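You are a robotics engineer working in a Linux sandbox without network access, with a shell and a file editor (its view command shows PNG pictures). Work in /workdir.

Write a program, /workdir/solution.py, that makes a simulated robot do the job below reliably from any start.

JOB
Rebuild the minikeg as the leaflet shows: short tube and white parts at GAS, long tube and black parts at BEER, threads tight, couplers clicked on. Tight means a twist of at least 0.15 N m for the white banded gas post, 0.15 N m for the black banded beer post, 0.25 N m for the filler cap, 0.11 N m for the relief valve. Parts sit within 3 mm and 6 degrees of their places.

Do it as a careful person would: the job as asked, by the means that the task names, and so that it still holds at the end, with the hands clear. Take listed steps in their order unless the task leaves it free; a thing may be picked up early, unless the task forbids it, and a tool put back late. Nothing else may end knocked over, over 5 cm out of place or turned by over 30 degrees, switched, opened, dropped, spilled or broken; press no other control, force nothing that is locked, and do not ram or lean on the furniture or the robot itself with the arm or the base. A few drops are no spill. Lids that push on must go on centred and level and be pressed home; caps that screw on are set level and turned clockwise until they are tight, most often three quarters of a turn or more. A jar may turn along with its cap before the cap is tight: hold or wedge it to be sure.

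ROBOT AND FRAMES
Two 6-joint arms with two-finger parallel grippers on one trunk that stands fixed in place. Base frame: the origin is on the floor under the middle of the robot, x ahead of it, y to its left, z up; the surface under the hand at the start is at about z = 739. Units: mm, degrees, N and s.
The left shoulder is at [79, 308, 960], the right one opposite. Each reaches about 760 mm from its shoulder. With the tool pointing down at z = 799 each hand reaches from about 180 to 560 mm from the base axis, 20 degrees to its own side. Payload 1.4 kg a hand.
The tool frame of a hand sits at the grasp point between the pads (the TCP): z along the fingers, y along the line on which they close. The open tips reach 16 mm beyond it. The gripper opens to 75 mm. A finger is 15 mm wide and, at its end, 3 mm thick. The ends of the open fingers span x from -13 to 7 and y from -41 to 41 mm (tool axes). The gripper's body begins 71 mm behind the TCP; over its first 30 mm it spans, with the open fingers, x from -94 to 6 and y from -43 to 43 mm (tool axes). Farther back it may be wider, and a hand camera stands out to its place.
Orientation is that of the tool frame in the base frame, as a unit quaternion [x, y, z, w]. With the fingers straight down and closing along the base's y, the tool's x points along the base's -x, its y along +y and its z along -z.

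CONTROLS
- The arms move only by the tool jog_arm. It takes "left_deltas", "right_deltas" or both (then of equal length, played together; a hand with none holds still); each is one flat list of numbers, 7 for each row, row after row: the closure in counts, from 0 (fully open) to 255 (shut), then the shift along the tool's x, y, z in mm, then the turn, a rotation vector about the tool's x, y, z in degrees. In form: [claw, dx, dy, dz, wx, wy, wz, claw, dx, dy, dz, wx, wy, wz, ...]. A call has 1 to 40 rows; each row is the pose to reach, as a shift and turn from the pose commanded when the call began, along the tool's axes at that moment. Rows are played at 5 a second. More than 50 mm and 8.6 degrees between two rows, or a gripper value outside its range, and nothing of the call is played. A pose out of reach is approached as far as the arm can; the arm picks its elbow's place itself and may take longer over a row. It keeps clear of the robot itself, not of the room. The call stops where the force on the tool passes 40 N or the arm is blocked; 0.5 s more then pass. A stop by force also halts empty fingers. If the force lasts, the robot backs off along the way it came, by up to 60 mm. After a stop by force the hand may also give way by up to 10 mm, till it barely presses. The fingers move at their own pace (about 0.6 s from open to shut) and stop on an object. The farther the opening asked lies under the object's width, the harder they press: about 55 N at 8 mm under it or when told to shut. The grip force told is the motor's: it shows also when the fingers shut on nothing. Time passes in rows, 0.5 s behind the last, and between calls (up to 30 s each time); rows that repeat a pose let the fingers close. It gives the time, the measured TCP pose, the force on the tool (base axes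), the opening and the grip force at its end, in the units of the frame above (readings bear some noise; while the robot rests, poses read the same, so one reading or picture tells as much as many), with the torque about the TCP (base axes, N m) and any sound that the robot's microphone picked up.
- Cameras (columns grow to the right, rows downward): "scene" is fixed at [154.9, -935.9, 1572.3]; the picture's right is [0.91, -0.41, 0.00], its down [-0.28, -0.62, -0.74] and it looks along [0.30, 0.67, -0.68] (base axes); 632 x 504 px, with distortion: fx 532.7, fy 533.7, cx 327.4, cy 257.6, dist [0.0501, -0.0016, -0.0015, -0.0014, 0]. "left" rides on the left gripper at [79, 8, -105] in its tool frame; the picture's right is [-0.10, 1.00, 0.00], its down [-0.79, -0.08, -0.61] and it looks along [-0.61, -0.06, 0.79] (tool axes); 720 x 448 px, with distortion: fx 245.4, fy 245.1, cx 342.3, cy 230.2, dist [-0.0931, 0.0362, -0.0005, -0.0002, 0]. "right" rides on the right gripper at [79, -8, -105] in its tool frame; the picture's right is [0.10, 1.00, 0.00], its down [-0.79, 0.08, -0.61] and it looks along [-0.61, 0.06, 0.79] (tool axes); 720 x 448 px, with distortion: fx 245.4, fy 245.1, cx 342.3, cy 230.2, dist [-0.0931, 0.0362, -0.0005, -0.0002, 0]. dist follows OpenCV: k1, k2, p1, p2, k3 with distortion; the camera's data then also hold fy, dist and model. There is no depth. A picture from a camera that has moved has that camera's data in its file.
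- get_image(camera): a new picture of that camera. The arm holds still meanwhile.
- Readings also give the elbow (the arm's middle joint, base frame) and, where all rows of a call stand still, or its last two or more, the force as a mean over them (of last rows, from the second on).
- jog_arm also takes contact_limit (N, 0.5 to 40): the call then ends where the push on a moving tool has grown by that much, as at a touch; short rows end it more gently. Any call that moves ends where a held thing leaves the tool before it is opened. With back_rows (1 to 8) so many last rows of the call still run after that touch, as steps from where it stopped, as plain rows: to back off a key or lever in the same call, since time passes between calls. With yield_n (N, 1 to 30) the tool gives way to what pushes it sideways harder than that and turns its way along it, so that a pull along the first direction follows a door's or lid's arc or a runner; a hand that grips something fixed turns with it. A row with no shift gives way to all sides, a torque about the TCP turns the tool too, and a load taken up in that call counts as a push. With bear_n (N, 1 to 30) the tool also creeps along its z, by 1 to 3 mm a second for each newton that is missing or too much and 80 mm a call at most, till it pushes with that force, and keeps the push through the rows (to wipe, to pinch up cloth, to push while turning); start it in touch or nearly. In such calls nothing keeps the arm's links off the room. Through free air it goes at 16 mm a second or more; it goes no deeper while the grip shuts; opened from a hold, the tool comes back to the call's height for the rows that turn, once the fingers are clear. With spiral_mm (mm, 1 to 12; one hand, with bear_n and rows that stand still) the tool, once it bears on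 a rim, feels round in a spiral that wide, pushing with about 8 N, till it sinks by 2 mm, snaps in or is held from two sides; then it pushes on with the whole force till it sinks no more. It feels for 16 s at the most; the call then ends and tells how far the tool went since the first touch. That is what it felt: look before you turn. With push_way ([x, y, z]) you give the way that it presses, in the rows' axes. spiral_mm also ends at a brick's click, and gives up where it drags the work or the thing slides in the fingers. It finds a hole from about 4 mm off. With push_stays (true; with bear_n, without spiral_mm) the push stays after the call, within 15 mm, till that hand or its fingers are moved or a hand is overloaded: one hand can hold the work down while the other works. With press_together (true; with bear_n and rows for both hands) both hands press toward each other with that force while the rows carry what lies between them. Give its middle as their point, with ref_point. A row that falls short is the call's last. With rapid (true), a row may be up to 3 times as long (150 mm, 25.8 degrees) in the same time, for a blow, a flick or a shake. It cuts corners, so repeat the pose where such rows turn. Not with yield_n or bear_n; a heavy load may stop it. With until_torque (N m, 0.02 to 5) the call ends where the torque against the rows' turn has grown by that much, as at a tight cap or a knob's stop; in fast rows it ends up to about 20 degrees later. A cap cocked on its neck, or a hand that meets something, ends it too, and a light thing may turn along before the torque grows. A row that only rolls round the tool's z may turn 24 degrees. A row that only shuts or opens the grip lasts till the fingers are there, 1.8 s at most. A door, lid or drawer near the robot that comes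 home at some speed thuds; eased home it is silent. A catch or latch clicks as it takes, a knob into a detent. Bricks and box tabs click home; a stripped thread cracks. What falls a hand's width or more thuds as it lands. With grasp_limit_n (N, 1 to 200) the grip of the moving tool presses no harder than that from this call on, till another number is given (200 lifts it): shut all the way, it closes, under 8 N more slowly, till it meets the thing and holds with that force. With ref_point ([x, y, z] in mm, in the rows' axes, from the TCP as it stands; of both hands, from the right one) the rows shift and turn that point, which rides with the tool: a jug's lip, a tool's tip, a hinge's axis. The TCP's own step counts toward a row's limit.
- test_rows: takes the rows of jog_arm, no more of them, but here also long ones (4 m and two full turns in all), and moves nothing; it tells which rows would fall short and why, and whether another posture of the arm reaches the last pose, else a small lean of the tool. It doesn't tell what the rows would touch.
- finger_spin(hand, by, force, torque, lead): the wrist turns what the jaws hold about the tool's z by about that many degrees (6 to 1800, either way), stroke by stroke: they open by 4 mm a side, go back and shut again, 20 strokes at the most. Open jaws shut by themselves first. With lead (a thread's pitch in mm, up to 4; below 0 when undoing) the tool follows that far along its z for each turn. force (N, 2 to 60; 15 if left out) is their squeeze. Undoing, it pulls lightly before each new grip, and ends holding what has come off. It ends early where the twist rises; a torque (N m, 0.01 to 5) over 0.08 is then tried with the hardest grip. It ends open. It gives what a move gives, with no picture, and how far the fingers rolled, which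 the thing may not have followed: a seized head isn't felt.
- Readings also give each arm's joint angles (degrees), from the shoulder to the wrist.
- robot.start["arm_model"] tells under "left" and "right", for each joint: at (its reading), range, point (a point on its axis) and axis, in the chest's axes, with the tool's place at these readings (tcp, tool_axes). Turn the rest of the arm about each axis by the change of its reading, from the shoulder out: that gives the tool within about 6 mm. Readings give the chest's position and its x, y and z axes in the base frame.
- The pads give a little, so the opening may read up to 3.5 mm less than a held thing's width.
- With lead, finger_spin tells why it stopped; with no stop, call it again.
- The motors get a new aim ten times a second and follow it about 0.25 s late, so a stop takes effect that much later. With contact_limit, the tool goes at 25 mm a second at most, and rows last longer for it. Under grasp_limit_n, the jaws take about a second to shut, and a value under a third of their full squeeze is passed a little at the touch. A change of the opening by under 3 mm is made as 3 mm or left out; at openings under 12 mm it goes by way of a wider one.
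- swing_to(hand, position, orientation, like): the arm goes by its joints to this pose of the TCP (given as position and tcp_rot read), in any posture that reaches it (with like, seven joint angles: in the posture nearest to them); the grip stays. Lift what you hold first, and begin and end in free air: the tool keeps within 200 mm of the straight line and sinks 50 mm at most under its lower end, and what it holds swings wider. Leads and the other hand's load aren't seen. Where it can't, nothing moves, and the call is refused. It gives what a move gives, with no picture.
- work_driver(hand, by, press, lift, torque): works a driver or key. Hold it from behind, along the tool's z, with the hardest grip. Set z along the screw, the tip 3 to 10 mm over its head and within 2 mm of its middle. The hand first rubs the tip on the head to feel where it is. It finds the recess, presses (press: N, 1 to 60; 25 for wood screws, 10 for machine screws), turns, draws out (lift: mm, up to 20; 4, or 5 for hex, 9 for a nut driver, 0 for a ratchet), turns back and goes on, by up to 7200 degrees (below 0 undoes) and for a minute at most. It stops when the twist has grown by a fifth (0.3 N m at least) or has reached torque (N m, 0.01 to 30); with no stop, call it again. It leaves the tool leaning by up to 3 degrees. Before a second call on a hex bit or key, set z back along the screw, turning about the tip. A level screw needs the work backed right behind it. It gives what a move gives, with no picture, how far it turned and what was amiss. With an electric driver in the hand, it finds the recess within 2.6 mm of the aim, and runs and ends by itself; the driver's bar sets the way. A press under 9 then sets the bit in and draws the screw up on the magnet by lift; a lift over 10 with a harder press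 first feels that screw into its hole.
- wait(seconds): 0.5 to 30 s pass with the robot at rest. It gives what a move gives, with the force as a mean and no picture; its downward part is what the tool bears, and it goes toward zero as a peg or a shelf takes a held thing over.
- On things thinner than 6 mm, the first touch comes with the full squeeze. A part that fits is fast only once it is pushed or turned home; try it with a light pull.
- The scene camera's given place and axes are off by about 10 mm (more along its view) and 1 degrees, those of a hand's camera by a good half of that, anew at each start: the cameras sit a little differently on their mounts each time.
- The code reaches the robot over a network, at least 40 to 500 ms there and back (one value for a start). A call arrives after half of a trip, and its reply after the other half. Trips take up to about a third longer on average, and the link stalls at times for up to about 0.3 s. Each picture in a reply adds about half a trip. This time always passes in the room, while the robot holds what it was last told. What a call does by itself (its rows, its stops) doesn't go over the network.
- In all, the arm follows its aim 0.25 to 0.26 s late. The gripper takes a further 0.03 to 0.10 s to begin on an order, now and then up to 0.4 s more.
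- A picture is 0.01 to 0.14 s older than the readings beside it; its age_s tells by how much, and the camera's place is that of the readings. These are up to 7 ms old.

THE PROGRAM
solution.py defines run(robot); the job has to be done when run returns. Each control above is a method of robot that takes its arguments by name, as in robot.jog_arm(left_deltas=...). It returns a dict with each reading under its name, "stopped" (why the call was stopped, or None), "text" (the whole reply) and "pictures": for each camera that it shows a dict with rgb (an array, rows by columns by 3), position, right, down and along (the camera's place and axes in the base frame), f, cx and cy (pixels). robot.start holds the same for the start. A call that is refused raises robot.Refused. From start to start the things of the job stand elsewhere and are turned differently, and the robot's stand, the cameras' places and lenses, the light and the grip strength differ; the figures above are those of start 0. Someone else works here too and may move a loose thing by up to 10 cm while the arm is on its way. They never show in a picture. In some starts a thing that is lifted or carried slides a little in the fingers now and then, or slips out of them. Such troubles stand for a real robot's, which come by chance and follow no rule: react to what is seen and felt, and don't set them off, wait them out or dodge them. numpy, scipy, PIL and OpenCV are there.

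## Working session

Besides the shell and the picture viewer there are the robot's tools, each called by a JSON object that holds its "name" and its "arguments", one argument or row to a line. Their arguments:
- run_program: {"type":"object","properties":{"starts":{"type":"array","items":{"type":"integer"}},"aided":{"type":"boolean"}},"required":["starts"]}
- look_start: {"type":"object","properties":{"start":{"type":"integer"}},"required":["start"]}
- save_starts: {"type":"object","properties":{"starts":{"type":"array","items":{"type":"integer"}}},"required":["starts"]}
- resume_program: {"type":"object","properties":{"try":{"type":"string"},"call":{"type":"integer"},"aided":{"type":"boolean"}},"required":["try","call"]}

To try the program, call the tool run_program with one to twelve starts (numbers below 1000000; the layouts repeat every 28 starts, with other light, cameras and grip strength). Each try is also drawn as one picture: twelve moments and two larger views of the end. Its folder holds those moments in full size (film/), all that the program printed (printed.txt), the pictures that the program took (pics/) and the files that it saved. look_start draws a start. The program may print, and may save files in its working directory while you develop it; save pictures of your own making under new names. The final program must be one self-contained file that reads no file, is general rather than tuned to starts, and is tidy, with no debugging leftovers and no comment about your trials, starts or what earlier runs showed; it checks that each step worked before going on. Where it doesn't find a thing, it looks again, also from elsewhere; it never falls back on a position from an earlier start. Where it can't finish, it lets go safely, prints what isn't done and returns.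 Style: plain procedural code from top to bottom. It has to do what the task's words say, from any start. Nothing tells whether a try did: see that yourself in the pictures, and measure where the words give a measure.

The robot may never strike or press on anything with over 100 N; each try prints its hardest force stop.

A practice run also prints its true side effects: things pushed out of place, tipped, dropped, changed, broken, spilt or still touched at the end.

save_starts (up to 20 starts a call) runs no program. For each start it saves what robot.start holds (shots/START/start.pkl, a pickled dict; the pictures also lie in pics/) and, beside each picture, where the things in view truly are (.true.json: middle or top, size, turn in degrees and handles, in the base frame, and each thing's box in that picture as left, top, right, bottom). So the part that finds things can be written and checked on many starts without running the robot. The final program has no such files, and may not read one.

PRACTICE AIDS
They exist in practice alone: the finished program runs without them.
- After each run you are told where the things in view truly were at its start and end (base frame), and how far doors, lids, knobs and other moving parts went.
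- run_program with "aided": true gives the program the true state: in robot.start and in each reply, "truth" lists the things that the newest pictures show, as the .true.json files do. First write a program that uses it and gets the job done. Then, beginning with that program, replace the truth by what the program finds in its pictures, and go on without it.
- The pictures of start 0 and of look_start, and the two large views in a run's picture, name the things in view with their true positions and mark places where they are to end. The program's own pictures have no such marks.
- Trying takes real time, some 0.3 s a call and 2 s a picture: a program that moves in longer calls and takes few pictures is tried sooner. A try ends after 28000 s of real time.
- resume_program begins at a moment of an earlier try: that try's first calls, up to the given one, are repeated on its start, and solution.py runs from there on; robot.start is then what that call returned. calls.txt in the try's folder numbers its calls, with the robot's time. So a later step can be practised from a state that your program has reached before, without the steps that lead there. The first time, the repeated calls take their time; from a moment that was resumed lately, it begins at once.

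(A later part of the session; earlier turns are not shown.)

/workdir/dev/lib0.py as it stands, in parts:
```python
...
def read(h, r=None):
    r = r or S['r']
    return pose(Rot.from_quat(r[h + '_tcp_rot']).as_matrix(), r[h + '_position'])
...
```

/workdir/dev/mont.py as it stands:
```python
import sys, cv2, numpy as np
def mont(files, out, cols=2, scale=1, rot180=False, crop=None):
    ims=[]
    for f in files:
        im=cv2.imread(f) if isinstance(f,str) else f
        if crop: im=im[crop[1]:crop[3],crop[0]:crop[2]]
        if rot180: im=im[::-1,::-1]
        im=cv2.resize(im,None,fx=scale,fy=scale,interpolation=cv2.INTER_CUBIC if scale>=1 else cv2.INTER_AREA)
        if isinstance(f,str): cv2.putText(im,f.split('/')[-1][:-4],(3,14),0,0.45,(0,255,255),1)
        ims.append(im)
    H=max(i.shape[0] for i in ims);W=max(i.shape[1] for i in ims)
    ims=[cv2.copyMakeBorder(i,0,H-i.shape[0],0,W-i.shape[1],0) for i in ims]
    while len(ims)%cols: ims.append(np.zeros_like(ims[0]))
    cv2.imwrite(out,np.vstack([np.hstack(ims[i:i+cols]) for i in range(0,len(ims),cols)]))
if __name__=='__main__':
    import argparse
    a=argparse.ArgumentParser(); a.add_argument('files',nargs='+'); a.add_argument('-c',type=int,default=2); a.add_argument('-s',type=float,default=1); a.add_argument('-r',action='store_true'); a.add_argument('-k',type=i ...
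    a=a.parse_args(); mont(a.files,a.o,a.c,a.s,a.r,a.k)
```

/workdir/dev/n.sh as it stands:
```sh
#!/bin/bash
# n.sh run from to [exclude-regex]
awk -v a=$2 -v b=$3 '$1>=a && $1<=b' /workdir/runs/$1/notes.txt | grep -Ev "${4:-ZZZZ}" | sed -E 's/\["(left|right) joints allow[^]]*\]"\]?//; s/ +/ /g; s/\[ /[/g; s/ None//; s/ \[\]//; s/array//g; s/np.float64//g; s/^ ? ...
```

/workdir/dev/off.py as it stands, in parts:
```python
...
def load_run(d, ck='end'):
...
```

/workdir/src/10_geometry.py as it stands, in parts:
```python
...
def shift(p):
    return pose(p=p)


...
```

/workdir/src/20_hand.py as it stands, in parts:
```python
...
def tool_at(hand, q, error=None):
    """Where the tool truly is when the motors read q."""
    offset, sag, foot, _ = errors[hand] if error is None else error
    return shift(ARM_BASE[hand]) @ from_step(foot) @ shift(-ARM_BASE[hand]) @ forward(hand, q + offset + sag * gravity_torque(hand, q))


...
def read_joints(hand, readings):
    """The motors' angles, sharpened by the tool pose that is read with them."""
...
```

{"name": "run_program", "arguments": {
  "starts": [0,1,2,7,9,10,11,12],
  "aided": true
}}

```text
start 0: the program ran to its end; ended at 886 s after 393 calls; force stops 0; side effects: none; picture: runs/035_start0/film.png
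truly, at the start (base frame, mm): minikeg middle [308.0, -129.0, 815.0], turned -174.0 degrees; short gas tube middle [618.0, 175.0, 744.0], turned 110.0 degrees; poppet valve middle [291.0, 188.0, 752.0], turned -104.0 degrees; long beer tube middle [542.0, 202.0, 810.0], turned -81.0 degrees; poppet valve middle [626.0, 143.0, 752.0], turned 164.0 degrees; sealing ring middle [599.0, -226.0, 743.0], turned 83.0 degrees; white banded gas post middle [470.0, -13.0, 752.0], turned -159.0 degrees; gas coupler middle [398.0, -272.0, 753.0], turned 159.0 degrees; black banded beer post middle [464.0, 301.0, 752.0], turned -51.0 degrees; beer coupler middle [355.0, -378.0, 753.0], turned -87.0 degrees; filler cap middle [476.0, -119.0, 753.0], turned -103.0 degrees; relief valve middle [618.0, -48.0, 749.0], turned -91.0 degrees; parts block middle [424.0, 135.0, 748.0], turned -93.0 degrees; tube rack middle [548.0, 171.0, 757.0], turned -81.0 degrees
truly, at the end (base frame, mm): minikeg middle [308.0, -129.0, 815.0], turned -174.0 degrees; short gas tube middle [332.0, 20.0, 744.0], turned -142.0 degrees; poppet valve middle [291.0, 188.0, 752.0], turned -104.0 degrees; long beer tube middle [542.0, 202.0, 810.0], turned -81.0 degrees; poppet valve middle [626.0, 143.0, 752.0], turned 164.0 degrees; sealing ring middle [599.0, -226.0, 743.0], turned 83.0 degrees; white banded gas post middle [470.0, -13.0, 752.0], turned -159.0 degrees; gas coupler middle [398.0, -272.0, 753.0], turned 159.0 degrees; black banded beer post middle [464.0, 301.0, 752.0], turned -51.0 degrees; beer coupler middle [355.0, -378.0, 753.0], turned -87.0 degrees; filler cap middle [476.0, -119.0, 753.0], turned -103.0 degrees; relief valve middle [618.0, -48.0, 749.0], turned -91.0 degrees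; parts block middle [424.0, 135.0, 748.0], turned -93.0 degrees
Setback: the fingers missed the short tube
Setback: the fingers missed the short tube
Setback: the fingers missed the short tube
Setback: the fingers missed the short tube
Setback: the fingers missed the short tube
Setback: the short tube doesn't go into its place
Giving up: the short tube doesn't go into its place
Not done: short tube, long tube, gas poppet, beer poppet, gas post, beer post, ring, cap, valve, gas coupler, beer coupler
cpu 307 real 1327 calls 393 MB 315

start 1: the program ran to its end; ended at 1037 s after 492 calls; force stops 0; side effects: none; picture: runs/035_start1/film.png
truly, at the start (base frame, mm): minikeg middle [434.0, -54.0, 815.0], turned 49.0 degrees; short gas tube middle [603.0, 30.0, 765.0], turned 66.0 degrees; poppet valve middle [254.0, 35.0, 745.0], turned -14.0 degrees; long beer tube middle [595.0, 210.0, 810.0], turned -79.0 degrees; poppet valve middle [244.0, 102.0, 753.0], turned 23.0 degrees; sealing ring middle [250.0, 37.0, 743.0], turned 91.0 degrees; white banded gas post middle [272.0, 325.0, 752.0], turned -67.0 degrees; gas coupler middle [428.0, -236.0, 753.0], turned 158.0 degrees; black banded beer post middle [651.0, 319.0, 752.0], turned 64.0 degrees; beer coupler middle [522.0, -268.0, 753.0], turned 70.0 degrees; filler cap middle [328.0, -283.0, 753.0], turned -20.0 degrees; relief valve middle [475.0, 288.0, 750.0], turned 106.0 degrees; parts block middle [427.0, 195.0, 748.0], turned -90.0 degrees; tube rack middle [601.0, 179.0, 757.0], turned -79.0 degrees
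truly, at the end (base frame, mm): minikeg middle [434.0, -54.0, 815.0], turned 49.0 degrees; long beer tube middle [487.0, -36.0, 820.0], turned -114.0 degrees; poppet valve middle [424.0, -110.0, 892.0], turned 62.0 degrees; white banded gas post middle [272.0, 325.0, 752.0], turned -67.0 degrees; gas coupler middle [428.0, -236.0, 753.0], turned 158.0 degrees; black banded beer post middle [651.0, 319.0, 752.0], turned 64.0 degrees; beer coupler middle [522.0, -268.0, 753.0], turned 70.0 degrees; filler cap middle [328.0, -283.0, 753.0], turned -20.0 degrees; relief valve middle [475.0, 288.0, 750.0], turned 106.0 degrees; parts block middle [427.0, 195.0, 748.0], turned -90.0 degrees
Setback: the beer poppet isn't where it was
Setback: the fingers missed the beer poppet
Setback: the fingers missed the beer poppet
Setback: the fingers missed the beer poppet
Setback: the fingers missed the beer poppet
Setback: the fingers missed the beer poppet
Giving up: the fingers missed the beer poppet
Not done: beer poppet, gas post, beer post, ring, cap, valve, gas coupler, beer coupler
cpu 385 real 1618 calls 492 MB 338

start 2: the program ran to its end; ended at 1602 s after 894 calls; force stops 0; side effects: none; picture: runs/035_start2/film.png
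truly, at the start (base frame, mm): minikeg middle [464.0, -161.0, 819.0], turned 51.0 degrees; short gas tube middle [583.0, 64.0, 769.0], turned 78.0 degrees; poppet valve middle [291.0, 6.0, 757.0], turned -29.0 degrees; long beer tube middle [683.0, 149.0, 814.0], turned -101.0 degrees; sealing ring middle [573.0, -537.0, 747.0], turned -44.0 degrees; white banded gas post middle [367.0, 53.0, 756.0], turned 88.0 degrees; gas coupler middle [441.0, -363.0, 757.0], turned 22.0 degrees; black banded beer post middle [317.0, -142.0, 756.0], turned 85.0 degrees; beer coupler middle [540.0, -404.0, 757.0], turned -67.0 degrees; filler cap middle [627.0, -340.0, 757.0], turned -14.0 degrees; relief valve middle [314.0, 53.0, 753.0], turned 8.0 degrees; parts block middle [486.0, 137.0, 752.0], turned -94.0 degrees
truly, at the end (base frame, mm): minikeg middle [464.0, -159.0, 819.0], turned 50.0 degrees; sealing ring middle [437.0, -136.0, 877.0], turned 31.0 degrees; white banded gas post middle [455.0, -214.0, 894.0], turned -100.0 degrees; gas coupler middle [455.0, -214.0, 928.0], turned -112.0 degrees; black banded beer post middle [516.0, -141.0, 894.0], turned 140.0 degrees; beer coupler middle [516.0, -141.0, 928.0], turned -134.0 degrees; filler cap middle [436.0, -136.0, 895.0], turned 9.0 degrees; relief valve middle [436.0, -136.0, 916.0], turned 175.0 degrees
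Setback: stopped on the way: stopped in row 6 (left hand): the held thing left the tool; the commanded pose is now the measured one
Setback: the cap isn't where it was
Setback: the left arm finds no place to look from
The keg is rebuilt.
cpu 222 real 2740 calls 894 MB 398

start 7: the program ran to its end; ended at 1389 s after 741 calls; force stops 0; side effects: none; picture: runs/035_start7/film.png
truly, at the start (base frame, mm): minikeg middle [315.0, -117.0, 813.0], turned 99.0 degrees; short gas tube middle [558.0, 132.0, 763.0], turned -54.0 degrees; poppet valve middle [180.0, -55.0, 751.0], turned 39.0 degrees; long beer tube middle [478.0, 225.0, 808.0], turned -88.0 degrees; poppet valve middle [235.0, 33.0, 751.0], turned -165.0 degrees; sealing ring middle [247.0, -273.0, 741.0], turned -3.0 degrees; white banded gas post middle [256.0, 189.0, 750.0], turned 112.0 degrees; gas coupler middle [466.0, -261.0, 751.0], turned 141.0 degrees; black banded beer post middle [528.0, -57.0, 750.0], turned -79.0 degrees; beer coupler middle [329.0, -464.0, 751.0], turned 178.0 degrees; filler cap middle [331.0, -359.0, 751.0], turned -99.0 degrees; relief valve middle [463.0, -56.0, 748.0], turned 25.0 degrees; parts block middle [370.0, 129.0, 746.0], turned -90.0 degrees; tube rack middle [479.0, 193.0, 755.0], turned -88.0 degrees; leaflet middle [675.0, -296.0, 870.0], turned -88.0 degrees
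truly, at the end (base frame, mm): minikeg middle [315.0, -117.0, 813.0], turned 98.0 degrees; sealing ring middle [279.0, -122.0, 871.0], turned 85.0 degrees; tube rack middle [479.0, 193.0, 755.0], turned -88.0 degrees; parts block middle [370.0, 129.0, 746.0], turned -90.0 degrees
Setback: the beer post can't be brought to its place in this grip
The keg is rebuilt.
cpu 285 real 2681 calls 741 MB 401

start 9: the program ran to its end; ended at 1894 s after 834 calls; force stops 0; side effects: none; picture: runs/035_start9/film.png
truly, at the start (base frame, mm): minikeg middle [388.0, -60.0, 811.0], turned 84.0 degrees; short gas tube middle [687.0, 81.0, 761.0], turned -46.0 degrees; poppet valve middle [462.0, 276.0, 749.0], turned -155.0 degrees; long beer tube middle [539.0, 216.0, 806.0], turned -103.0 degrees; poppet valve middle [621.0, 119.0, 749.0], turned 127.0 degrees; sealing ring middle [320.0, -245.0, 739.0], turned 64.0 degrees; white banded gas post middle [287.0, 87.0, 748.0], turned -31.0 degrees; gas coupler middle [584.0, -111.0, 749.0], turned 148.0 degrees; black banded beer post middle [282.0, 251.0, 748.0], turned -20.0 degrees; beer coupler middle [534.0, -298.0, 749.0], turned 160.0 degrees; filler cap middle [578.0, -203.0, 749.0], turned 59.0 degrees; relief valve middle [598.0, 66.0, 745.0], turned 46.0 degrees; parts block middle [434.0, 184.0, 744.0], turned -88.0 degrees; tube rack middle [531.0, 185.0, 753.0], turned -103.0 degrees
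truly, at the end (base frame, mm): minikeg middle [388.0, -60.0, 811.0], turned 84.0 degrees; short gas tube middle [411.0, -110.0, 855.0], turned -99.0 degrees; poppet valve middle [422.0, -123.0, 871.0], turned 4.0 degrees; long beer tube middle [421.0, -15.0, 816.0], turned -128.0 degrees; poppet valve middle [433.0, -102.0, 871.0], turned 83.0 degrees; sealing ring middle [320.0, -245.0, 739.0], turned 64.0 degrees; white banded gas post middle [287.0, 87.0, 748.0], turned -31.0 degrees; gas coupler middle [584.0, -111.0, 749.0], turned 148.0 degrees; black banded beer post middle [282.0, 251.0, 748.0], turned -20.0 degrees; beer coupler middle [534.0, -298.0, 749.0], turned 160.0 degrees; filler cap middle [578.0, -203.0, 749.0], turned 59.0 degrees; relief valve middle [598.0, 66.0, 745.0], turned 46.0 degrees; parts block middle [434.0, 184.0, 744.0], turned -88.0 degrees
Setback: the gas poppet hasn't stayed in its place
Setback: the gas poppet hasn't stayed in its place
Setback: the gas poppet isn't to be seen
Setback: the gas poppet isn't to be seen
Setback: the gas poppet isn't to be seen
Setback: the gas poppet isn't to be seen
Giving up: the gas poppet isn't to be seen
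Not done: gas poppet, beer poppet, gas post, beer post, ring, cap, valve, gas coupler, beer coupler
cpu 593 real 2579 calls 834 MB 478

start 10: the program ran to its end; ended at 1420 s after 627 calls; force stops 0; side effects: none; picture: runs/035_start10/film.png
truly, at the start (base frame, mm): minikeg middle [414.0, -147.0, 817.0], turned 162.0 degrees; short gas tube middle [563.0, 1.0, 767.0], turned -124.0 degrees; poppet valve middle [393.0, -1.0, 755.0], turned -98.0 degrees; long beer tube middle [445.0, 134.0, 812.0], turned -97.0 degrees; poppet valve middle [159.0, -70.0, 755.0], turned -22.0 degrees; sealing ring middle [184.0, -393.0, 745.0], turned -26.0 degrees; white banded gas post middle [245.0, 54.0, 754.0], turned 0.0 degrees; gas coupler middle [349.0, -378.0, 755.0], turned -20.0 degrees; black banded beer post middle [153.0, -130.0, 754.0], turned 115.0 degrees; beer coupler middle [441.0, -433.0, 755.0], turned -164.0 degrees; filler cap middle [249.0, -196.0, 755.0], turned 117.0 degrees; relief valve middle [310.0, 115.0, 752.0], turned -124.0 degrees; parts block middle [355.0, 102.0, 750.0], turned -96.0 degrees; tube rack middle [442.0, 102.0, 759.0], turned -97.0 degrees; leaflet middle [627.0, -483.0, 874.0], turned -96.0 degrees
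truly, at the end (base frame, mm): minikeg middle [414.0, -147.0, 817.0], turned 162.0 degrees; poppet valve middle [377.0, -105.0, 894.0], turned -121.0 degrees; sealing ring middle [184.0, -393.0, 745.0], turned -26.0 degrees; white banded gas post middle [468.0, -135.0, 892.0], turned -96.0 degrees; gas coupler middle [349.0, -378.0, 755.0], turned -20.0 degrees; beer coupler middle [441.0, -433.0, 755.0], turned -164.0 degrees; filler cap middle [249.0, -196.0, 755.0], turned 117.0 degrees; relief valve middle [310.0, 115.0, 752.0], turned -124.0 degrees; parts block middle [355.0, 102.0, 750.0], turned -96.0 degrees
Setback: the gas poppet sits too high
Setback: the fingers missed the gas poppet
Setback: the fingers missed the beer poppet
Setback: the fingers missed the beer poppet
Setback: no way to take the beer post
Setback: stopped on the way: out of reach
Setback: stopped on the way: out of reach
Setback: stopped on the way: out of reach
Setback: stopped on the way: out of reach
Setback: stopped on the way: out of reach
Giving up: stopped on the way: out of reach
Not done: beer post, ring, cap, valve, gas coupler, beer coupler
cpu 838 real 2568 calls 627 MB 341

start 11: the program ran to its end; ended at 1238 s after 603 calls; force stops 0; side effects: none; picture: runs/035_start11/film.png
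truly, at the start (base frame, mm): minikeg middle [412.0, -186.0, 820.0], turned -22.0 degrees; short gas tube middle [685.0, -44.0, 770.0], turned -4.0 degrees; poppet valve middle [622.0, -134.0, 758.0], turned 40.0 degrees; long beer tube middle [731.0, 71.0, 815.0], turned -79.0 degrees; poppet valve middle [677.0, -74.0, 758.0], turned -8.0 degrees; sealing ring middle [516.0, -587.0, 748.0], turned 122.0 degrees; white banded gas post middle [479.0, -28.0, 757.0], turned 78.0 degrees; gas coupler middle [555.0, -255.0, 758.0], turned 100.0 degrees; black banded beer post middle [390.0, 118.0, 757.0], turned -149.0 degrees; beer coupler middle [444.0, -439.0, 758.0], turned 111.0 degrees; filler cap middle [530.0, -460.0, 758.0], turned 138.0 degrees; relief valve middle [568.0, 122.0, 754.0], turned -38.0 degrees; parts block middle [517.0, 87.0, 753.0], turned -97.0 degrees
truly, at the end (base frame, mm): minikeg middle [412.0, -186.0, 820.0], turned -22.0 degrees; short gas tube middle [357.0, -195.0, 864.0], turned 37.0 degrees; poppet valve middle [622.0, -134.0, 758.0], turned 40.0 degrees; long beer tube middle [446.0, -230.0, 825.0], turned -144.0 degrees; poppet valve middle [677.0, -74.0, 758.0], turned -8.0 degrees; sealing ring middle [516.0, -587.0, 748.0], turned 122.0 degrees; gas coupler middle [555.0, -255.0, 758.0], turned 100.0 degrees; beer coupler middle [444.0, -439.0, 758.0], turned 111.0 degrees; filler cap middle [530.0, -460.0, 758.0], turned 138.0 degrees; relief valve middle [568.0, 122.0, 754.0], turned -38.0 degrees
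Setback: the long tube hasn't stayed in its place
Setback: the long tube isn't to be seen
Setback: the long tube isn't to be seen
Setback: the long tube isn't to be seen
Setback: no way to take the long tube
Setback: the long tube isn't to be seen
Giving up: the long tube isn't to be seen
Not done: long tube, gas poppet, beer poppet, gas post, beer post, ring, cap, valve, gas coupler, beer coupler
cpu 483 real 1845 calls 603 MB 414

start 12: the program ran to its end; ended at 2020 s after 1063 calls; force stops 0; side effects: none; picture: runs/035_start12/film.png
truly, at the start (base frame, mm): minikeg middle [397.0, -38.0, 811.0], turned 170.0 degrees; short gas tube middle [438.0, 77.0, 761.0], turned 150.0 degrees; poppet valve middle [592.0, 61.0, 748.0], turned -133.0 degrees; long beer tube middle [716.0, 241.0, 806.0], turned -114.0 degrees; poppet valve middle [380.0, 99.0, 748.0], turned -112.0 degrees; sealing ring middle [346.0, -360.0, 739.0], turned 51.0 degrees; white banded gas post middle [591.0, -32.0, 747.0], turned -20.0 degrees; gas coupler middle [496.0, -262.0, 748.0], turned -40.0 degrees; black banded beer post middle [398.0, 241.0, 747.0], turned -58.0 degrees; beer coupler middle [457.0, -392.0, 748.0], turned 70.0 degrees; filler cap middle [366.0, -248.0, 749.0], turned -149.0 degrees; relief valve middle [458.0, 366.0, 745.0], turned 54.0 degrees; parts block middle [487.0, 221.0, 744.0], turned -96.0 degrees
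truly, at the end (base frame, mm): minikeg middle [397.0, -38.0, 811.0], turned 170.0 degrees; poppet valve middle [448.0, -18.0, 887.0], turned -144.0 degrees; long beer tube middle [353.0, -2.0, 816.0], turned -158.0 degrees; poppet valve middle [430.0, -2.0, 870.0], turned 111.0 degrees; sealing ring middle [346.0, -360.0, 739.0], turned 51.0 degrees; white banded gas post middle [591.0, -32.0, 747.0], turned -20.0 degrees; gas coupler middle [496.0, -262.0, 748.0], turned -40.0 degrees; black banded beer post middle [398.0, 241.0, 747.0], turned -58.0 degrees; beer coupler middle [457.0, -392.0, 748.0], turned 70.0 degrees; filler cap middle [366.0, -248.0, 749.0], turned -149.0 degrees; relief valve middle [458.0, 366.0, 745.0], turned 54.0 degrees; parts block middle [487.0, 221.0, 744.0], turned -96.0 degrees
Setback: the gas poppet hasn't stayed in its place
Setback: the beer poppet isn't to be seen
Setback: the beer poppet isn't to be seen
Setback: the beer poppet isn't to be seen
Setback: the beer poppet isn't to be seen
Setback: the beer poppet isn't to be seen
Setback: the beer poppet isn't to be seen
Giving up: the beer poppet isn't to be seen
Not done: beer poppet, gas post, beer post, ring, cap, valve, gas coupler, beer coupler
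cpu 787 real 2956 calls 1063 MB 485
```

```bash
cd /workdir; sort -n tmp/mem.txt | tail -1; for s in 9 12 10; do echo == $s; grep -nE "CHECKPOINT|TROUBLE" runs/035_start$s/notes.txt | head -9 | cut -c1-70; done; cat dev/vf.py
```

```text
2667
== 9
7:  64  103.9 CHECKPOINT survey
31: 102  199.2 CHECKPOINT in short tube
32: 102  199.2 CHECKPOINT short tube
55: 132  267.6 CHECKPOINT in long tube
56: 132  267.6 CHECKPOINT long tube
87: 182  375.3 TROUBLE the gas poppet hasn't stayed in its place
150: 354  776.1 TROUBLE the gas poppet hasn't stayed in its place
178: 482 1047.5 TROUBLE the gas poppet isn't to be seen
206: 590 1310.0 TROUBLE the gas poppet isn't to be seen
== 12
7:  64   82.1 CHECKPOINT survey
31:  98  166.0 CHECKPOINT in short tube
32:  98  166.0 CHECKPOINT short tube
55: 130  222.0 CHECKPOINT in long tube
56: 130  222.0 CHECKPOINT long tube
87: 184  326.1 TROUBLE the gas poppet hasn't stayed in its place
137: 346  625.9 CHECKPOINT in gas poppet
138: 346  625.9 CHECKPOINT gas poppet
166: 458  823.2 TROUBLE the beer poppet isn't to be seen
== 10
11:  62   94.6 CHECKPOINT survey
35:  95  176.0 CHECKPOINT in short tube
36:  95  176.0 CHECKPOINT short tube
59: 129  239.7 CHECKPOINT in long tube
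60: 129  239.7 CHECKPOINT long tube
83: 160  297.6 TROUBLE the gas poppet sits too high
88: 179  334.2 TROUBLE the fingers missed the gas poppet
129: 283  561.6 CHECKPOINT in gas poppet
130: 283  561.6 CHECKPOINT gas poppet
# show logged fits: vf.py run mm n n n
exec(open('/workdir/dev/off.py').read())
L=load_run(sys.argv[1]); mm=float(sys.argv[2]); ims=[]
for n in map(int,sys.argv[3:]):
    fs=[f for f in L['fits'] if f['n']==n]; f=max(fs,key=lambda f:f['fit']['match']); k=f['kind']; T=f['fit']['pose']
    for m,cam in f['views']:
        v=dict(get_view(L,m,False),camera=cam)
        ims.append(zoom(v,middle_of(k,T),mm,400,[outline_pts(v,k,T)[::2]],gamma=.8))
        print(m,[(t['centre'],t['yaw'],t['tilt']) for t in v['truth'] or [] if KIND.get(t['name'])==k],middle_of(k,T),f['fit']['match'])
mont(ims,'tmp/a.png',4)
```

```bash
cd /workdir && dev/n.sh 035_start9 133 183 anchor; echo; dev/n.sh 035_start9 290 355 "anchor|box|^ *\[";echo; dev/n.sh 035_start12 131 185 anchor; echo;  dev/n.sh 035_start10 130 161 anchor
```

```text
136 pick fit gas poppet 45.74 [-2.22 -0.01 -0.12 -0.07 0.18 0. ]
139 pick fit gas poppet 41.73 [-0.36 0.72 -0.06 0.25 0.12 -0. ]
144 at grasp [-3.74 0.05 -1.25 0.54 -0.61 -0.22] width 9.70
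151 held fit 42.41 [0.74 0.56 -0.42 -0.04 0.4 -0.08]
151 versus poppet end [-48.09 -29.57 33.67] tilt 0/1 err [-0.91 -0.46 0.17]
156 held fit 36.92 [1.73 0.02 -0.56 -0.11 -0.5 -0.06]
156 versus poppet end [-46.84 -25.85 18.42] tilt 0/1 err [-0.31 1.16 -0.08]
160 lower 9 tip [-0.13 -0.34 10.13] axis [0.87 0.73] F [2.7, -2.6, 2.4] w 9.70
162 held fit 34.78 [-0.17 -0.04 0.42 0.07 -0.87 0.06]
162 versus poppet end [-48.95 -28.58 10.46] tilt 2/1 err [-0.36 0.92 -1.05]
163 lower 9 tip [-0.1 -0.57 12.53] axis [0.39 0.47] F [-5.8, 7.0, -2.6] w 9.70
168 inspect poppet -16/9.2 -18/9.6
172 inspect poppet -23/11.1 -26/18.7
176 inspect poppet -20/9.7 -27/15.4
180 inspect poppet -8/9.6 -7/21.2
182 TROUBLE the gas poppet hasn't stayed in its place

302 survey 54 ['beer poppet'] [[556. -208. 788.]
302 PLAN gas poppet ('left', ([30, 0]), (6.3)) ('left', ([30, 0]), (6.3))
306 pick fit gas poppet 42.09 [-0.03 -1.27 -0.21 -0.07 0.01 0. ]
309 pick fit gas poppet 40.66 [-0.2 -0.26 -0.13 -0.05 0.2 0. ]
314 at grasp [-1.31 0.26 -2.58 -0.06 0.01 -0.02] width 9.70
321 held fit 25.71 [-1.4 0.27 -1. 0.07 0.26 0.02]
321 versus poppet end [-48.68 -29.8 30.67] tilt 0/1 err [-1.65 0.27 0.17]
326 held fit 40.48 [1.26 0.22 0.13 0.03 -4.96 -0.1 ]
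326 versus poppet end [-47.9 -28.16 18.67] tilt 5/0 err [-0.84 0.71 0.12]
328 lower 9 tip [-0.39 -1.24 13.19] axis [3.4 4.01] F [0.0, -0.3, 1.1] w 9.70
330 held fit 34.09 [-1.35 -0.13 0.16 0.08 -0.51 -0.02]
330 versus poppet end [-49.68 -29.93 14.13] tilt 6/0 err [-1.46 -0.81 0.56]
332 felt tip [-1.25 -1.44 10.77] axis [0.28 0.4 ] F [5.9, -7.1, 1.0] w 9.70
334 held fit 36.78 [1.37 0.13 -0.06 -0.07 0.2 -0.13]
334 versus poppet end [-48.03 -28.56 9.13] tilt 0/5 err [-0.8 0.6 -0.37]
335 lower 9 tip [-0.86 -1.06 13.92] axis [0.18 0.37] F [0.2, -0.7, 0.3] w 9.70
340 inspect poppet -12/6.9 -13/20.1
344 inspect poppet -9/8.3 -16/16.5
348 inspect poppet -14/10.3 -12/15.9
352 inspect poppet -2/6.8 -17/20.5
354 TROUBLE the gas poppet hasn't stayed in its place

134 pick fit gas poppet 64.16 [1.34 -0.33 -0.07 -0.3 0.07 -0. ]
137 pick fit gas poppet 79.77 [0.1 -0.03 -0.09 -0.2 -0.3 0. ]
142 at grasp [0.2 -0.84 -0.53 0.43 -0.77 0.27] width 9.80
149 held fit 38.38 [-2.88 -0.09 -0.4 -0.21 0.46 0.04]
149 versus poppet end [-45.36 -29.44 30.12] tilt 1/1 err [-0.83 0.6 -0.38]
157 held fit 39.68 [0.81 -0.12 -1.21 0.02 -0.58 0.08]
157 versus poppet end [-47.83 -26.93 22.25] tilt 0/1 err [-0.93 0.62 0.75]
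162 lower 9 tip [-0.23 -0.24 11.93] axis [0.03 0.16] F [-0.6, 0.4, 1.7] w 9.80
164 held fit 28.09 [-0.03 0.09 0.18 0.06 0.31 -0.1 ]
164 versus poppet end [-49.48 -27.91 11.54] tilt 0/1 err [-1.67 0.8 0.04]
165 lower 9 tip [-0.44 -1.19 11.42] axis [0.12 0.16] F [0.8, 2.3, 1.5] w 9.80
170 inspect poppet -4/5.5 -37/19.6
174 inspect poppet -9/4.2 -23/17.4
178 inspect poppet -24/9.0 -30/16.8
182 inspect poppet -25/10.1 -21/12.9
184 TROUBLE the gas poppet hasn't stayed in its place

133 pick fit gas poppet 72.33 [-1.38 0.19 -0.08 -0.1 0.18 -0. ]
136 pick fit gas poppet 70.64 [-0.12 0.73 0.01 0.23 0.16 -0. ]
139 at grasp [0.92 0.32 0.18 -0.18 -0.13 0.24] width 9.80
146 held fit 51.53 [0.63 -0.03 0.22 -0.1 -0.59 0.03]
146 versus poppet end [-46.49 -28.89 29.2 ] tilt 0/1 err [-0.03 -0.06 -0.3 ]
150 held fit 46.88 [0. 0.09 -0.07 -0.05 -0.02 0.07]
150 versus poppet end [-47.79 -27.91 18.72] tilt 0/1 err [-0.17 0.19 0.22]
152 lower 9 tip [0. -0.32 9.42] axis [0.03 0.18] F [6.1, 3.3, 2.3] w 9.50 ['head pan, tilt: [-24.4, 58.3]']
154 held fit 39.62 [0.07 -0.07 -0.09 -0.02 -0.53 0.01]
154 versus poppet end [-48.03 -28.12 9.19] tilt 1/1 err [-0.3 0.1 -0.31]
155 lower 9 tip [-0.71 0.26 12.05] axis [0.25 0.08] F [-9.6, -4.1, -2.5] w 9.50 ['head pan, tilt: [-24.4, 58.3]']
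160 inspect poppet 9/22.8 9/22.7
160 versus poppet end [-47.46 -29.29 22.66] tilt 5/90 err [30.91 59.12 160.12]
160 TROUBLE the gas poppet sits too high
```

```bash
cd /workdir && cat > dev/cl.py <<'E'
# cl.py run from to hand : calls with tool pose relative to first
exec(open('/workdir/dev/off.py').read())
L=load_run(sys.argv[1]); a,b=int(sys.argv[2]),int(sys.argv[3]); h=sys.argv[4]; T0=None
for c in L['calls']:
    r=c['r']
    if a<=c['n']<=b and 'clock' in r and c['name']!='get_image':
        q=read_joints(h,r); T=tool_at(h,q); T0=T if T0 is None else T0
        print(c['n'],'%.1f'%r['clock'],' '.join('%s=%s'%(k[:5],v) for k,v in c['kw'].items()),(T-T0)[:3,3].round(1),'lead',(c['aim'][h]-q).round(1),'w',r[h+'_gripper_width'],r[h+'_grip_force'],'F',r[h+'_force'],r['stopped'] or '',r.get('heard') or '')
E
python3 dev/cl.py 035_start9 154 167 left; python3 dev/cl.py 035_start12 160 169 left;  python3 dev/cl.py 035_start10 150 159 left; python3 dev/vf.py 035_start9 35 162 168 334 340; cp tmp/a.png tmp/b.png;  python3 dev/vf.py 035_start10 35 154 160; cp tmp/a.png tmp/c.png; python3 dev/vf.py 035_start12 35 164 170; python3 dev/mont.py tmp/b.png -c 1 -o tmp/b.png; python3 -c "
import cv2,numpy as np
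cv2.imwrite('tmp/a.png',np.vstack([cv2.imread('tmp/%s.png'%k) for k in 'bca']))"
```

```text
154 323.7 left_=2 [0. 0. 0.] lead [-0.1 -0.6  0.5  0.1  0.1 -0.2] w 9.7 34.4 F [2.6, -3.6, -0.3]  
157 326.7 left_=2 [ 1.  -0.8  1.5] lead [-0.1 -0.7  0.4 -0.1  0.3 -0.1] w 9.7 34.3 F [3.7, -4.9, 0.7]  
158 328.0 left_=2 [ 2.2 -1.9  1.6] lead [-0.  -0.7  0.   0.1 -0.1 -0.1] w 9.7 34.2 F [5.5, -6.8, 1.1]  
159 329.2 left_=2 [ 1.8 -1.5  1.4] lead [ 0.  -0.5 -0.1 -0.1 -0.2 -0.1] w 9.7 33.4 F [4.7, -4.2, 1.4]  
160 331.3 left_=6 [ 2.3 -1.  -8.9] lead [-0.1 -0.4 -2.2  2.7 -0.3 -0. ] w 9.7 34.2 F [2.7, -2.6, 2.4]  
163 334.4 left_=3 [ 2.3 -1.  -7.2] lead [ 0.2 -1.3  4.2 -3.9  0.4 -0. ] w 9.7 34.3 F [-5.8, 7.0, -2.6]  
164 335.5 left_=1 grasp=2 [ 2.9 -2.1 -4.7] lead [-0.   1.1 -0.3  0.5 -0.3  0.3] w 9.7 34.2 F [-6.7, 8.5, -3.1]  
165 337.6 left_=1 [ 3.9 -1.7 -4.2] lead [-0.2  0.5  0.3 -0.1 -0.3  0.4] w 24.6 0.1 F [0.2, -0.8, 0.0]  
166 339.9 left_=7 [ 4.7 -2.4 43.6] lead [ -0.2  -0.1  12.  -10.7  -0.3   0.3] w 24.6 0.1 F [-5.9, 6.8, -2.9]  
160 285.5 right=2 [0. 0. 0.] lead [-0.5  0.7  0.7 -0.7 -0.4  0.1] w 75.0 0.0 F [1.5, 1.5, 2.3]  
161 286.4 right=2 [0. 0. 0.] lead [-0.5  0.7  0.7 -0.7 -0.4  0.1] w 75.0 0.1 F [1.1, 0.4, 2.5]  
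162 288.5 right=7 [0. 0. 0.] lead [-0.5  0.7  0.7 -0.7 -0.4  0.1] w 75.0 0.1 F [0.7, 0.7, 2.7]  
165 290.4 right=3 [0. 0. 0.] lead [-0.5  0.7  0.7 -0.7 -0.4  0.1] w 75.0 0.1 F [0.5, 0.1, 1.7]  
166 291.2 right=1 grasp=2 [0. 0. 0.] lead [-0.5  0.7  0.7 -0.7 -0.4  0.1] w 75.0 0.0 F [0.0, 0.9, 2.1]  
167 292.2 right=1 [0. 0. 0.] lead [-0.5  0.7  0.7 -0.7 -0.4  0.1] w 75.0 0.1 F [0.7, 0.7, 1.9]  
168 294.2 right=7 [0. 0. 0.] lead [-0.5  0.7  0.7 -0.7 -0.4  0.1] w 75.0 0.1 F [0.8, -0.2, 2.4]  
151 288.2 right=2 [0. 0. 0.] lead [-0.5  0.7 -0.8  0.1  0.6  0.1] w 75.0 0.1 F [-4.3, 4.2, -1.1]  
152 290.2 right=6 [0. 0. 0.] lead [-0.5  0.7 -0.8  0.1  0.6  0.1] w 75.0 0.1 F [-4.2, 3.8, -1.0]  
155 293.1 right=3 [0. 0. 0.] lead [-0.5  0.7 -0.8  0.1  0.6  0.1] w 75.0 0.1 F [-3.1, 3.7, -1.1]  
156 294.1 right=1 grasp=2 [0. 0. 0.] lead [-0.5  0.7 -0.8  0.1  0.6  0.1] w 75.0 0.1 F [-4.7, 3.9, -1.4]  
157 295.3 right=1 [-0.  -0.1 -0. ] lead [-0.5  0.6 -0.8  0.1  0.6  0.1] w 75.0 0.0 F [-4.9, 3.7, -1.3]  thud
158 297.6 right=7 [-0.  -0.1 -0. ] lead [-0.5  0.6 -0.8  0.1  0.6  0.1] w 75.0 0.1 F [-4.1, 3.6, -1.9]  
161 [([412.0, -111.0, 890.0], 88.0, 1)] [ 400.17 -117.1   888.74] 34.78060951056596
162 [([412.0, -111.0, 890.0], 88.0, 1)] [ 400.17 -117.1   888.74] 34.78060951056596
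167 [([430.0, -108.0, 875.0], 112.0, 119)] [ 400.2  -116.8   887.48] -16.05441008094699
168 [([430.0, -108.0, 875.0], 112.0, 119)] [ 400.2  -116.8   887.48] -16.05441008094699
333 [([412.0, -110.0, 888.0], 92.0, 5), ([431.0, -107.0, 874.0], 113.0, 117)] [ 400.45 -116.57  887.41] 36.778341078241645
334 [([412.0, -110.0, 888.0], 92.0, 5), ([431.0, -107.0, 874.0], 113.0, 117)] [ 400.45 -116.57  887.41] 36.778341078241645
339 [([422.0, -123.0, 871.0], 4.0, 88), ([433.0, -102.0, 871.0], 83.0, 90)] [ 399.35 -117.11  885.21] -12.09333587797277
340 [([422.0, -123.0, 871.0], 4.0, 88), ([433.0, -102.0, 871.0], 83.0, 90)] [ 399.35 -117.11  885.21] -12.09333587797277
153 [([468.0, -135.0, 894.0], -76.0, 1), ([159.0, -70.0, 755.0], -22.0, 0)] [ 469.89 -130.81  893.58] 39.617393491116424
154 [([468.0, -135.0, 894.0], -76.0, 1), ([159.0, -70.0, 755.0], -22.0, 0)] [ 469.89 -130.81  893.58] 39.617393491116424
159 [([517.0, -87.0, 747.0], -104.0, 90), ([159.0, -70.0, 755.0], -22.0, 0)] [ 470.95 -129.28  907.  ] 9.126785577534408
160 [([517.0, -87.0, 747.0], -104.0, 90), ([159.0, -70.0, 755.0], -22.0, 0)] [ 470.95 -129.28  907.  ] 9.126785577534408
163 [([592.0, 61.0, 748.0], -133.0, 0), ([449.0, -18.0, 890.0], -103.0, 1)] [441.87 -23.66 889.97] 28.0852171836159
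164 [([592.0, 61.0, 748.0], -133.0, 0), ([449.0, -18.0, 890.0], -103.0, 1)] [441.87 -23.66 889.97] 28.0852171836159
169 [([592.0, 61.0, 748.0], -133.0, 0), ([430.0, -2.0, 870.0], 111.0, 90)] [442.03 -24.01 883.66] -4.273566050357694
170 [([592.0, 61.0, 748.0], -133.0, 0), ([430.0, -2.0, 870.0], 111.0, 90)] [442.03 -24.01 883.66] -4.273566050357694
```

View /workdir/tmp/a.png

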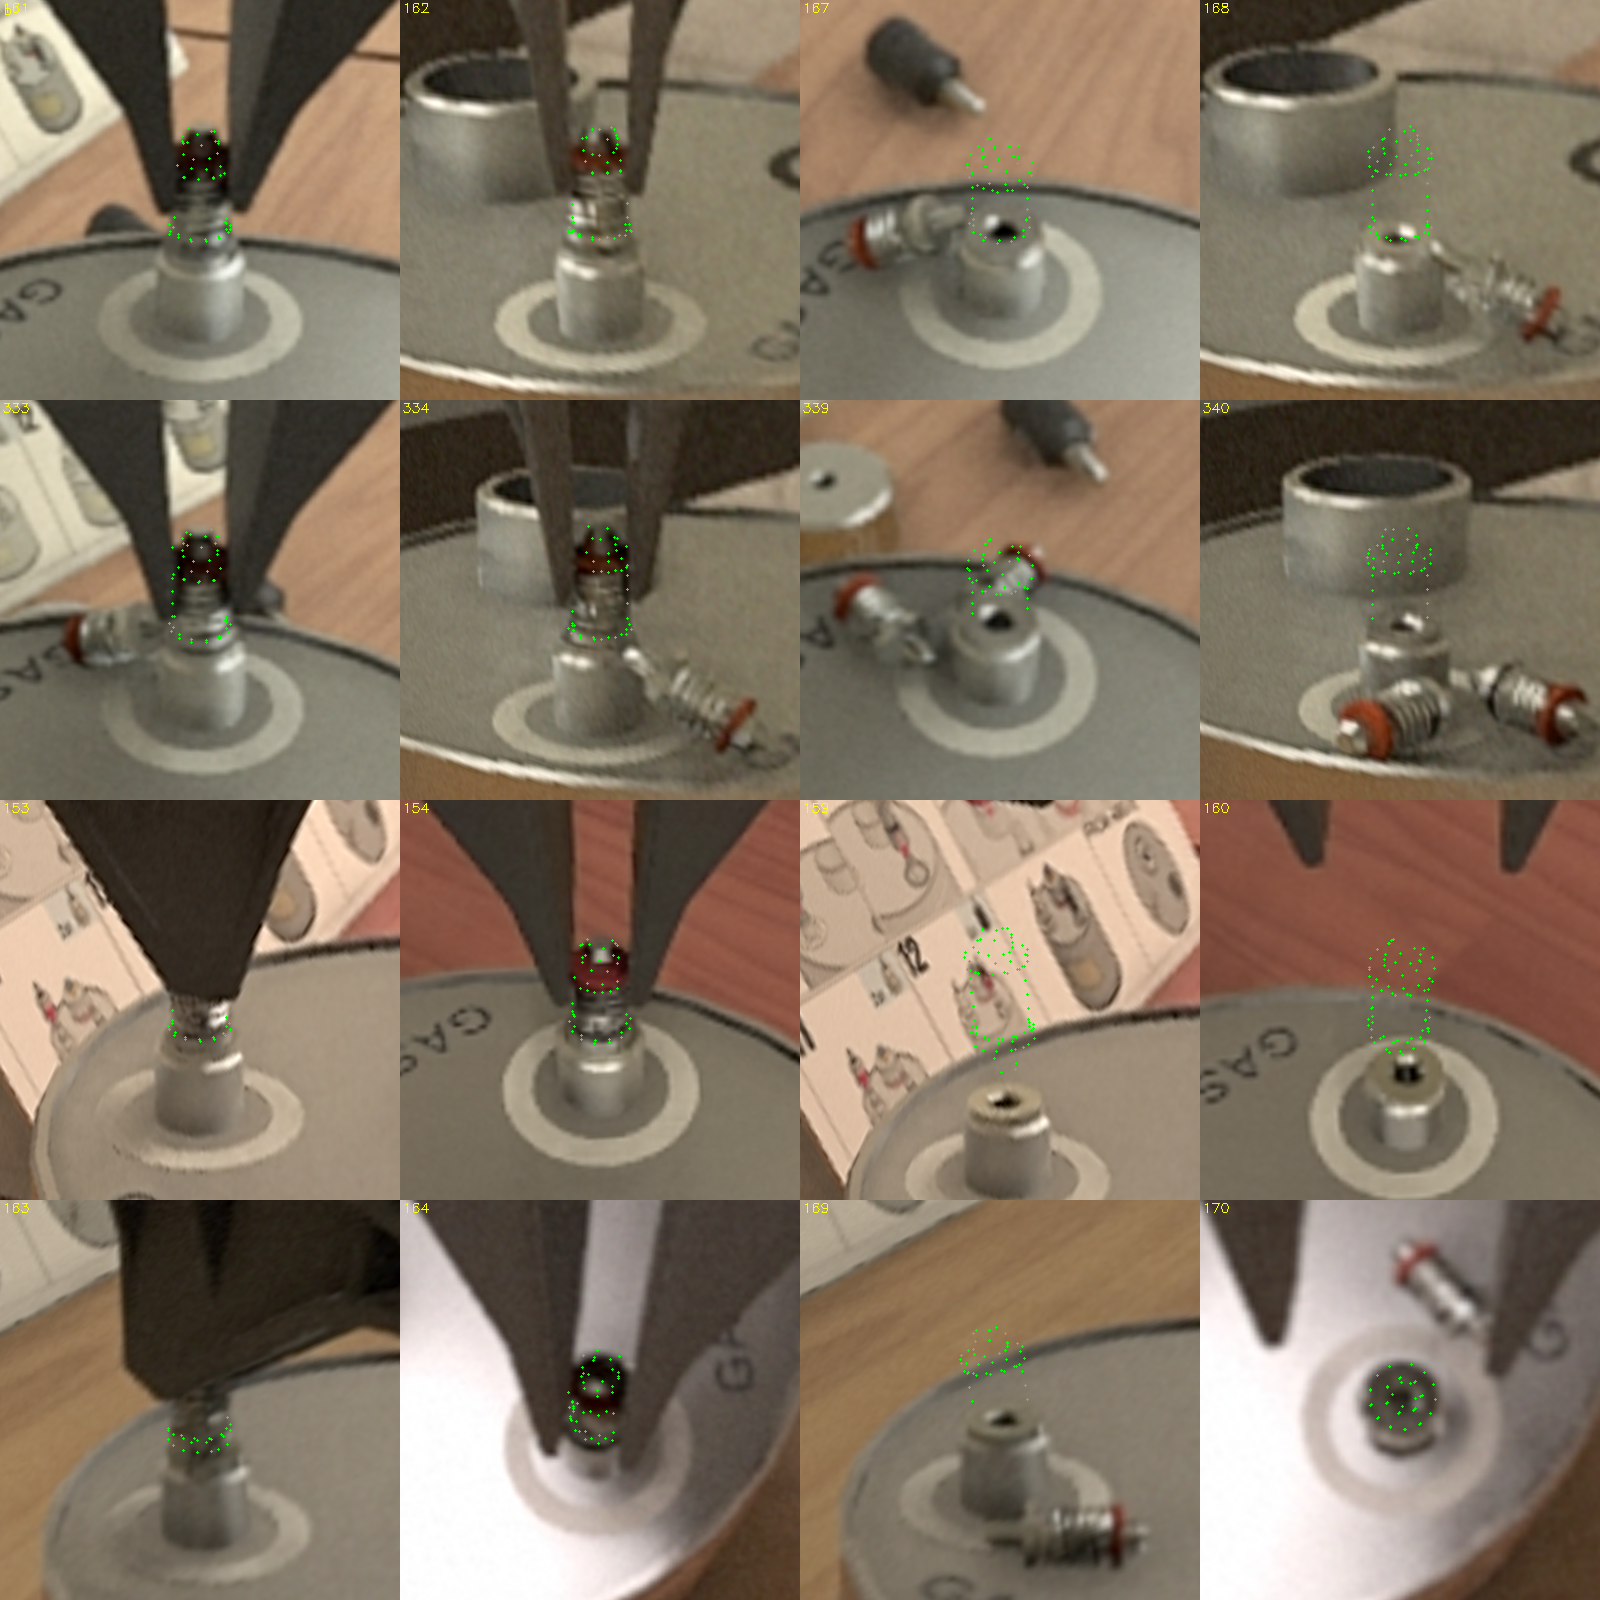

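```bash
cd /workdir && cat > dev/cl.py <<'E'
# cl.py run from to hand : calls with tool pose relative to first (tool axes y; base xyz)
exec(open('/workdir/dev/off.py').read())
L=load_run(sys.argv[1]); a,b=int(sys.argv[2]),int(sys.argv[3]); h=sys.argv[4]; T0=None
for c,d in zip(L['calls'],L['calls'][1:]):
    r=c['r']
    if a<=c['n']<=b and 'clock' in r and c['name']!='get_image':
        q=read_joints(h,r); T=tool_at(h,q)@shift(Z*12); T0=T if T0 is None else T0
        print(c['n'],'%.1f'%r['clock'],' '.join('%s=%s'%(k[:5],v) for k,v in c['kw'].items()),(T-T0)[:3,3].round(1),'y %.1f'%((T-T0)[:3,3]@T0[:3,1]),'lead',(d['aim'][h]-q).round(1),'w',r[h+'_gripper_width'],r[h+'_grip_force'],'F',r[h+'_force'],r['stopped'] or '',r.get('heard') or '')
E
python3 dev/cl.py 035_start12 160 168 left;  python3 dev/cl.py 035_start10 150 158 left; for r in runs/03[345]_*; do echo $r $(grep -E "lower 9|inspect poppet" $r/notes.txt | sed -E 's/.*tip \[ ?[-0-9.]+ +[-0-9.]+ +([-0-9.]+) *\].*/\1/; s/.*inspect poppet ([-0-9]+)\/([0-9.]+).*/(\1)/' | head -16); done 2>/dev/null
```

```text
160 285.5 right=2 [0. 0. 0.] y 0.0 lead [-0.5  0.7  0.7 -0.7 -0.4  0.1] w 75.0 0.0 F [1.5, 1.5, 2.3]  
161 286.4 right=2 [0. 0. 0.] y 0.0 lead [-0.5  0.7  0.7 -0.7 -0.4  0.1] w 75.0 0.1 F [1.1, 0.4, 2.5]  
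162 288.5 right=7 [0. 0. 0.] y 0.0 lead [-0.5  0.7  0.7 -0.7 -0.4  0.1] w 75.0 0.1 F [0.7, 0.7, 2.7]  
165 290.4 right=3 [0. 0. 0.] y 0.0 lead [-0.5  0.7  0.7 -0.7 -0.4  0.1] w 75.0 0.1 F [0.5, 0.1, 1.7]  
166 291.2 right=1 grasp=2 [0. 0. 0.] y 0.0 lead [-0.5  0.7  0.7 -0.7 -0.4  0.1] w 75.0 0.0 F [0.0, 0.9, 2.1]  
167 292.2 right=1 [0. 0. 0.] y 0.0 lead [-0.5  0.7  0.7 -0.7 -0.4  0.1] w 75.0 0.1 F [0.7, 0.7, 1.9]  
168 294.2 right=7 [0. 0. 0.] y 0.0 lead [-0.5  0.7  0.7 -0.7 -0.4  0.1] w 75.0 0.1 F [0.8, -0.2, 2.4]  
151 288.2 right=2 [0. 0. 0.] y 0.0 lead [-0.5  0.7 -0.8  0.1  0.6  0.1] w 75.0 0.1 F [-4.3, 4.2, -1.1]  
152 290.2 right=6 [0. 0. 0.] y 0.0 lead [-0.5  0.7 -0.8  0.1  0.6  0.1] w 75.0 0.1 F [-4.2, 3.8, -1.0]  
155 293.1 right=3 [0. 0. 0.] y 0.0 lead [-0.5  0.7 -0.8  0.1  0.6  0.1] w 75.0 0.1 F [-3.1, 3.7, -1.1]  
156 294.1 right=1 grasp=2 [0. 0. 0.] y 0.0 lead [-0.5  0.7 -0.8  0.1  0.6  0.1] w 75.0 0.1 F [-4.7, 3.9, -1.4]  
157 295.3 right=1 [-0.  -0.1 -0. ] y 0.1 lead [-0.5  0.6 -0.8  0.1  0.6  0.1] w 75.0 0.0 F [-4.9, 3.7, -1.3]  thud
158 297.6 right=7 [-0.  -0.1 -0. ] y 0.1 lead [-0.5  0.6 -0.8  0.1  0.6  0.1] w 75.0 0.1 F [-4.1, 3.6, -1.9]  
runs/033_start3 11.07 10.36 175 325.0 inspect poppet 0.66/196/9.0 0.48/234/15.1 0.66/196/9.0 0.46/234/15.1 9.38 9.33 213 396.9 inspect poppet 0.59/192/9.5 0.56/225/11.5 0.59/192/9.5 0.55/225/11.3
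runs/033_start5 15.8 18.38 16.28 17.07 13.95 10. 302 519.5 inspect poppet 0.47/165/8.0 0.41/233/12.5 0.46/165/8.1 0.42/236/12.7 11.1 10.73 338 578.5 inspect poppet 0.67/200/9.5 0.43/250/18.6 0.66/200/9.5 0.44/253/17.0
runs/033_start8 13.83 11.58 169 309.5 inspect poppet 0.65/200/9.4 0.39/246/17.1 0.65/200/9.4 0.40/246/17.2 17.67 18.8 12.08 12.56 267 505.4 inspect poppet 0.59/189/9.9 0.40/245/17.1 0.59/189/9.9 0.39/245/17.1
runs/034_start0
runs/034_start1
runs/034_start10
runs/034_start11 9.45 9.21 (79) 9.07 9.53 (76)
runs/034_start12
runs/034_start2
runs/034_start4 9.23 9.19 (94) 10.15 9.59 (90)
runs/034_start5
runs/034_start6 9.93 8.37 (104) 10.04 10.3 (82)
runs/034_start7
runs/034_start8
runs/034_start9
runs/035_start0
runs/035_start1 11.95 10.02 (65)
runs/035_start10 9.42 12.05 (9) 8.68 9.42 (119) 9.03 9.55 (133)
runs/035_start11
runs/035_start12 11.93 11.42 (-4) (-9) (-24) (-25) 11.07 9.42 (77)
runs/035_start2 9.59 9.48 (91) 8.75 11.53 (101)
runs/035_start7 10.29 10.23 (75) 11.07 9.23 (98)
runs/035_start9 10.13 12.53 (-16) (-23) (-20) (-8) 13.19 13.92 (-12) (-9) (-14) (-2)
```

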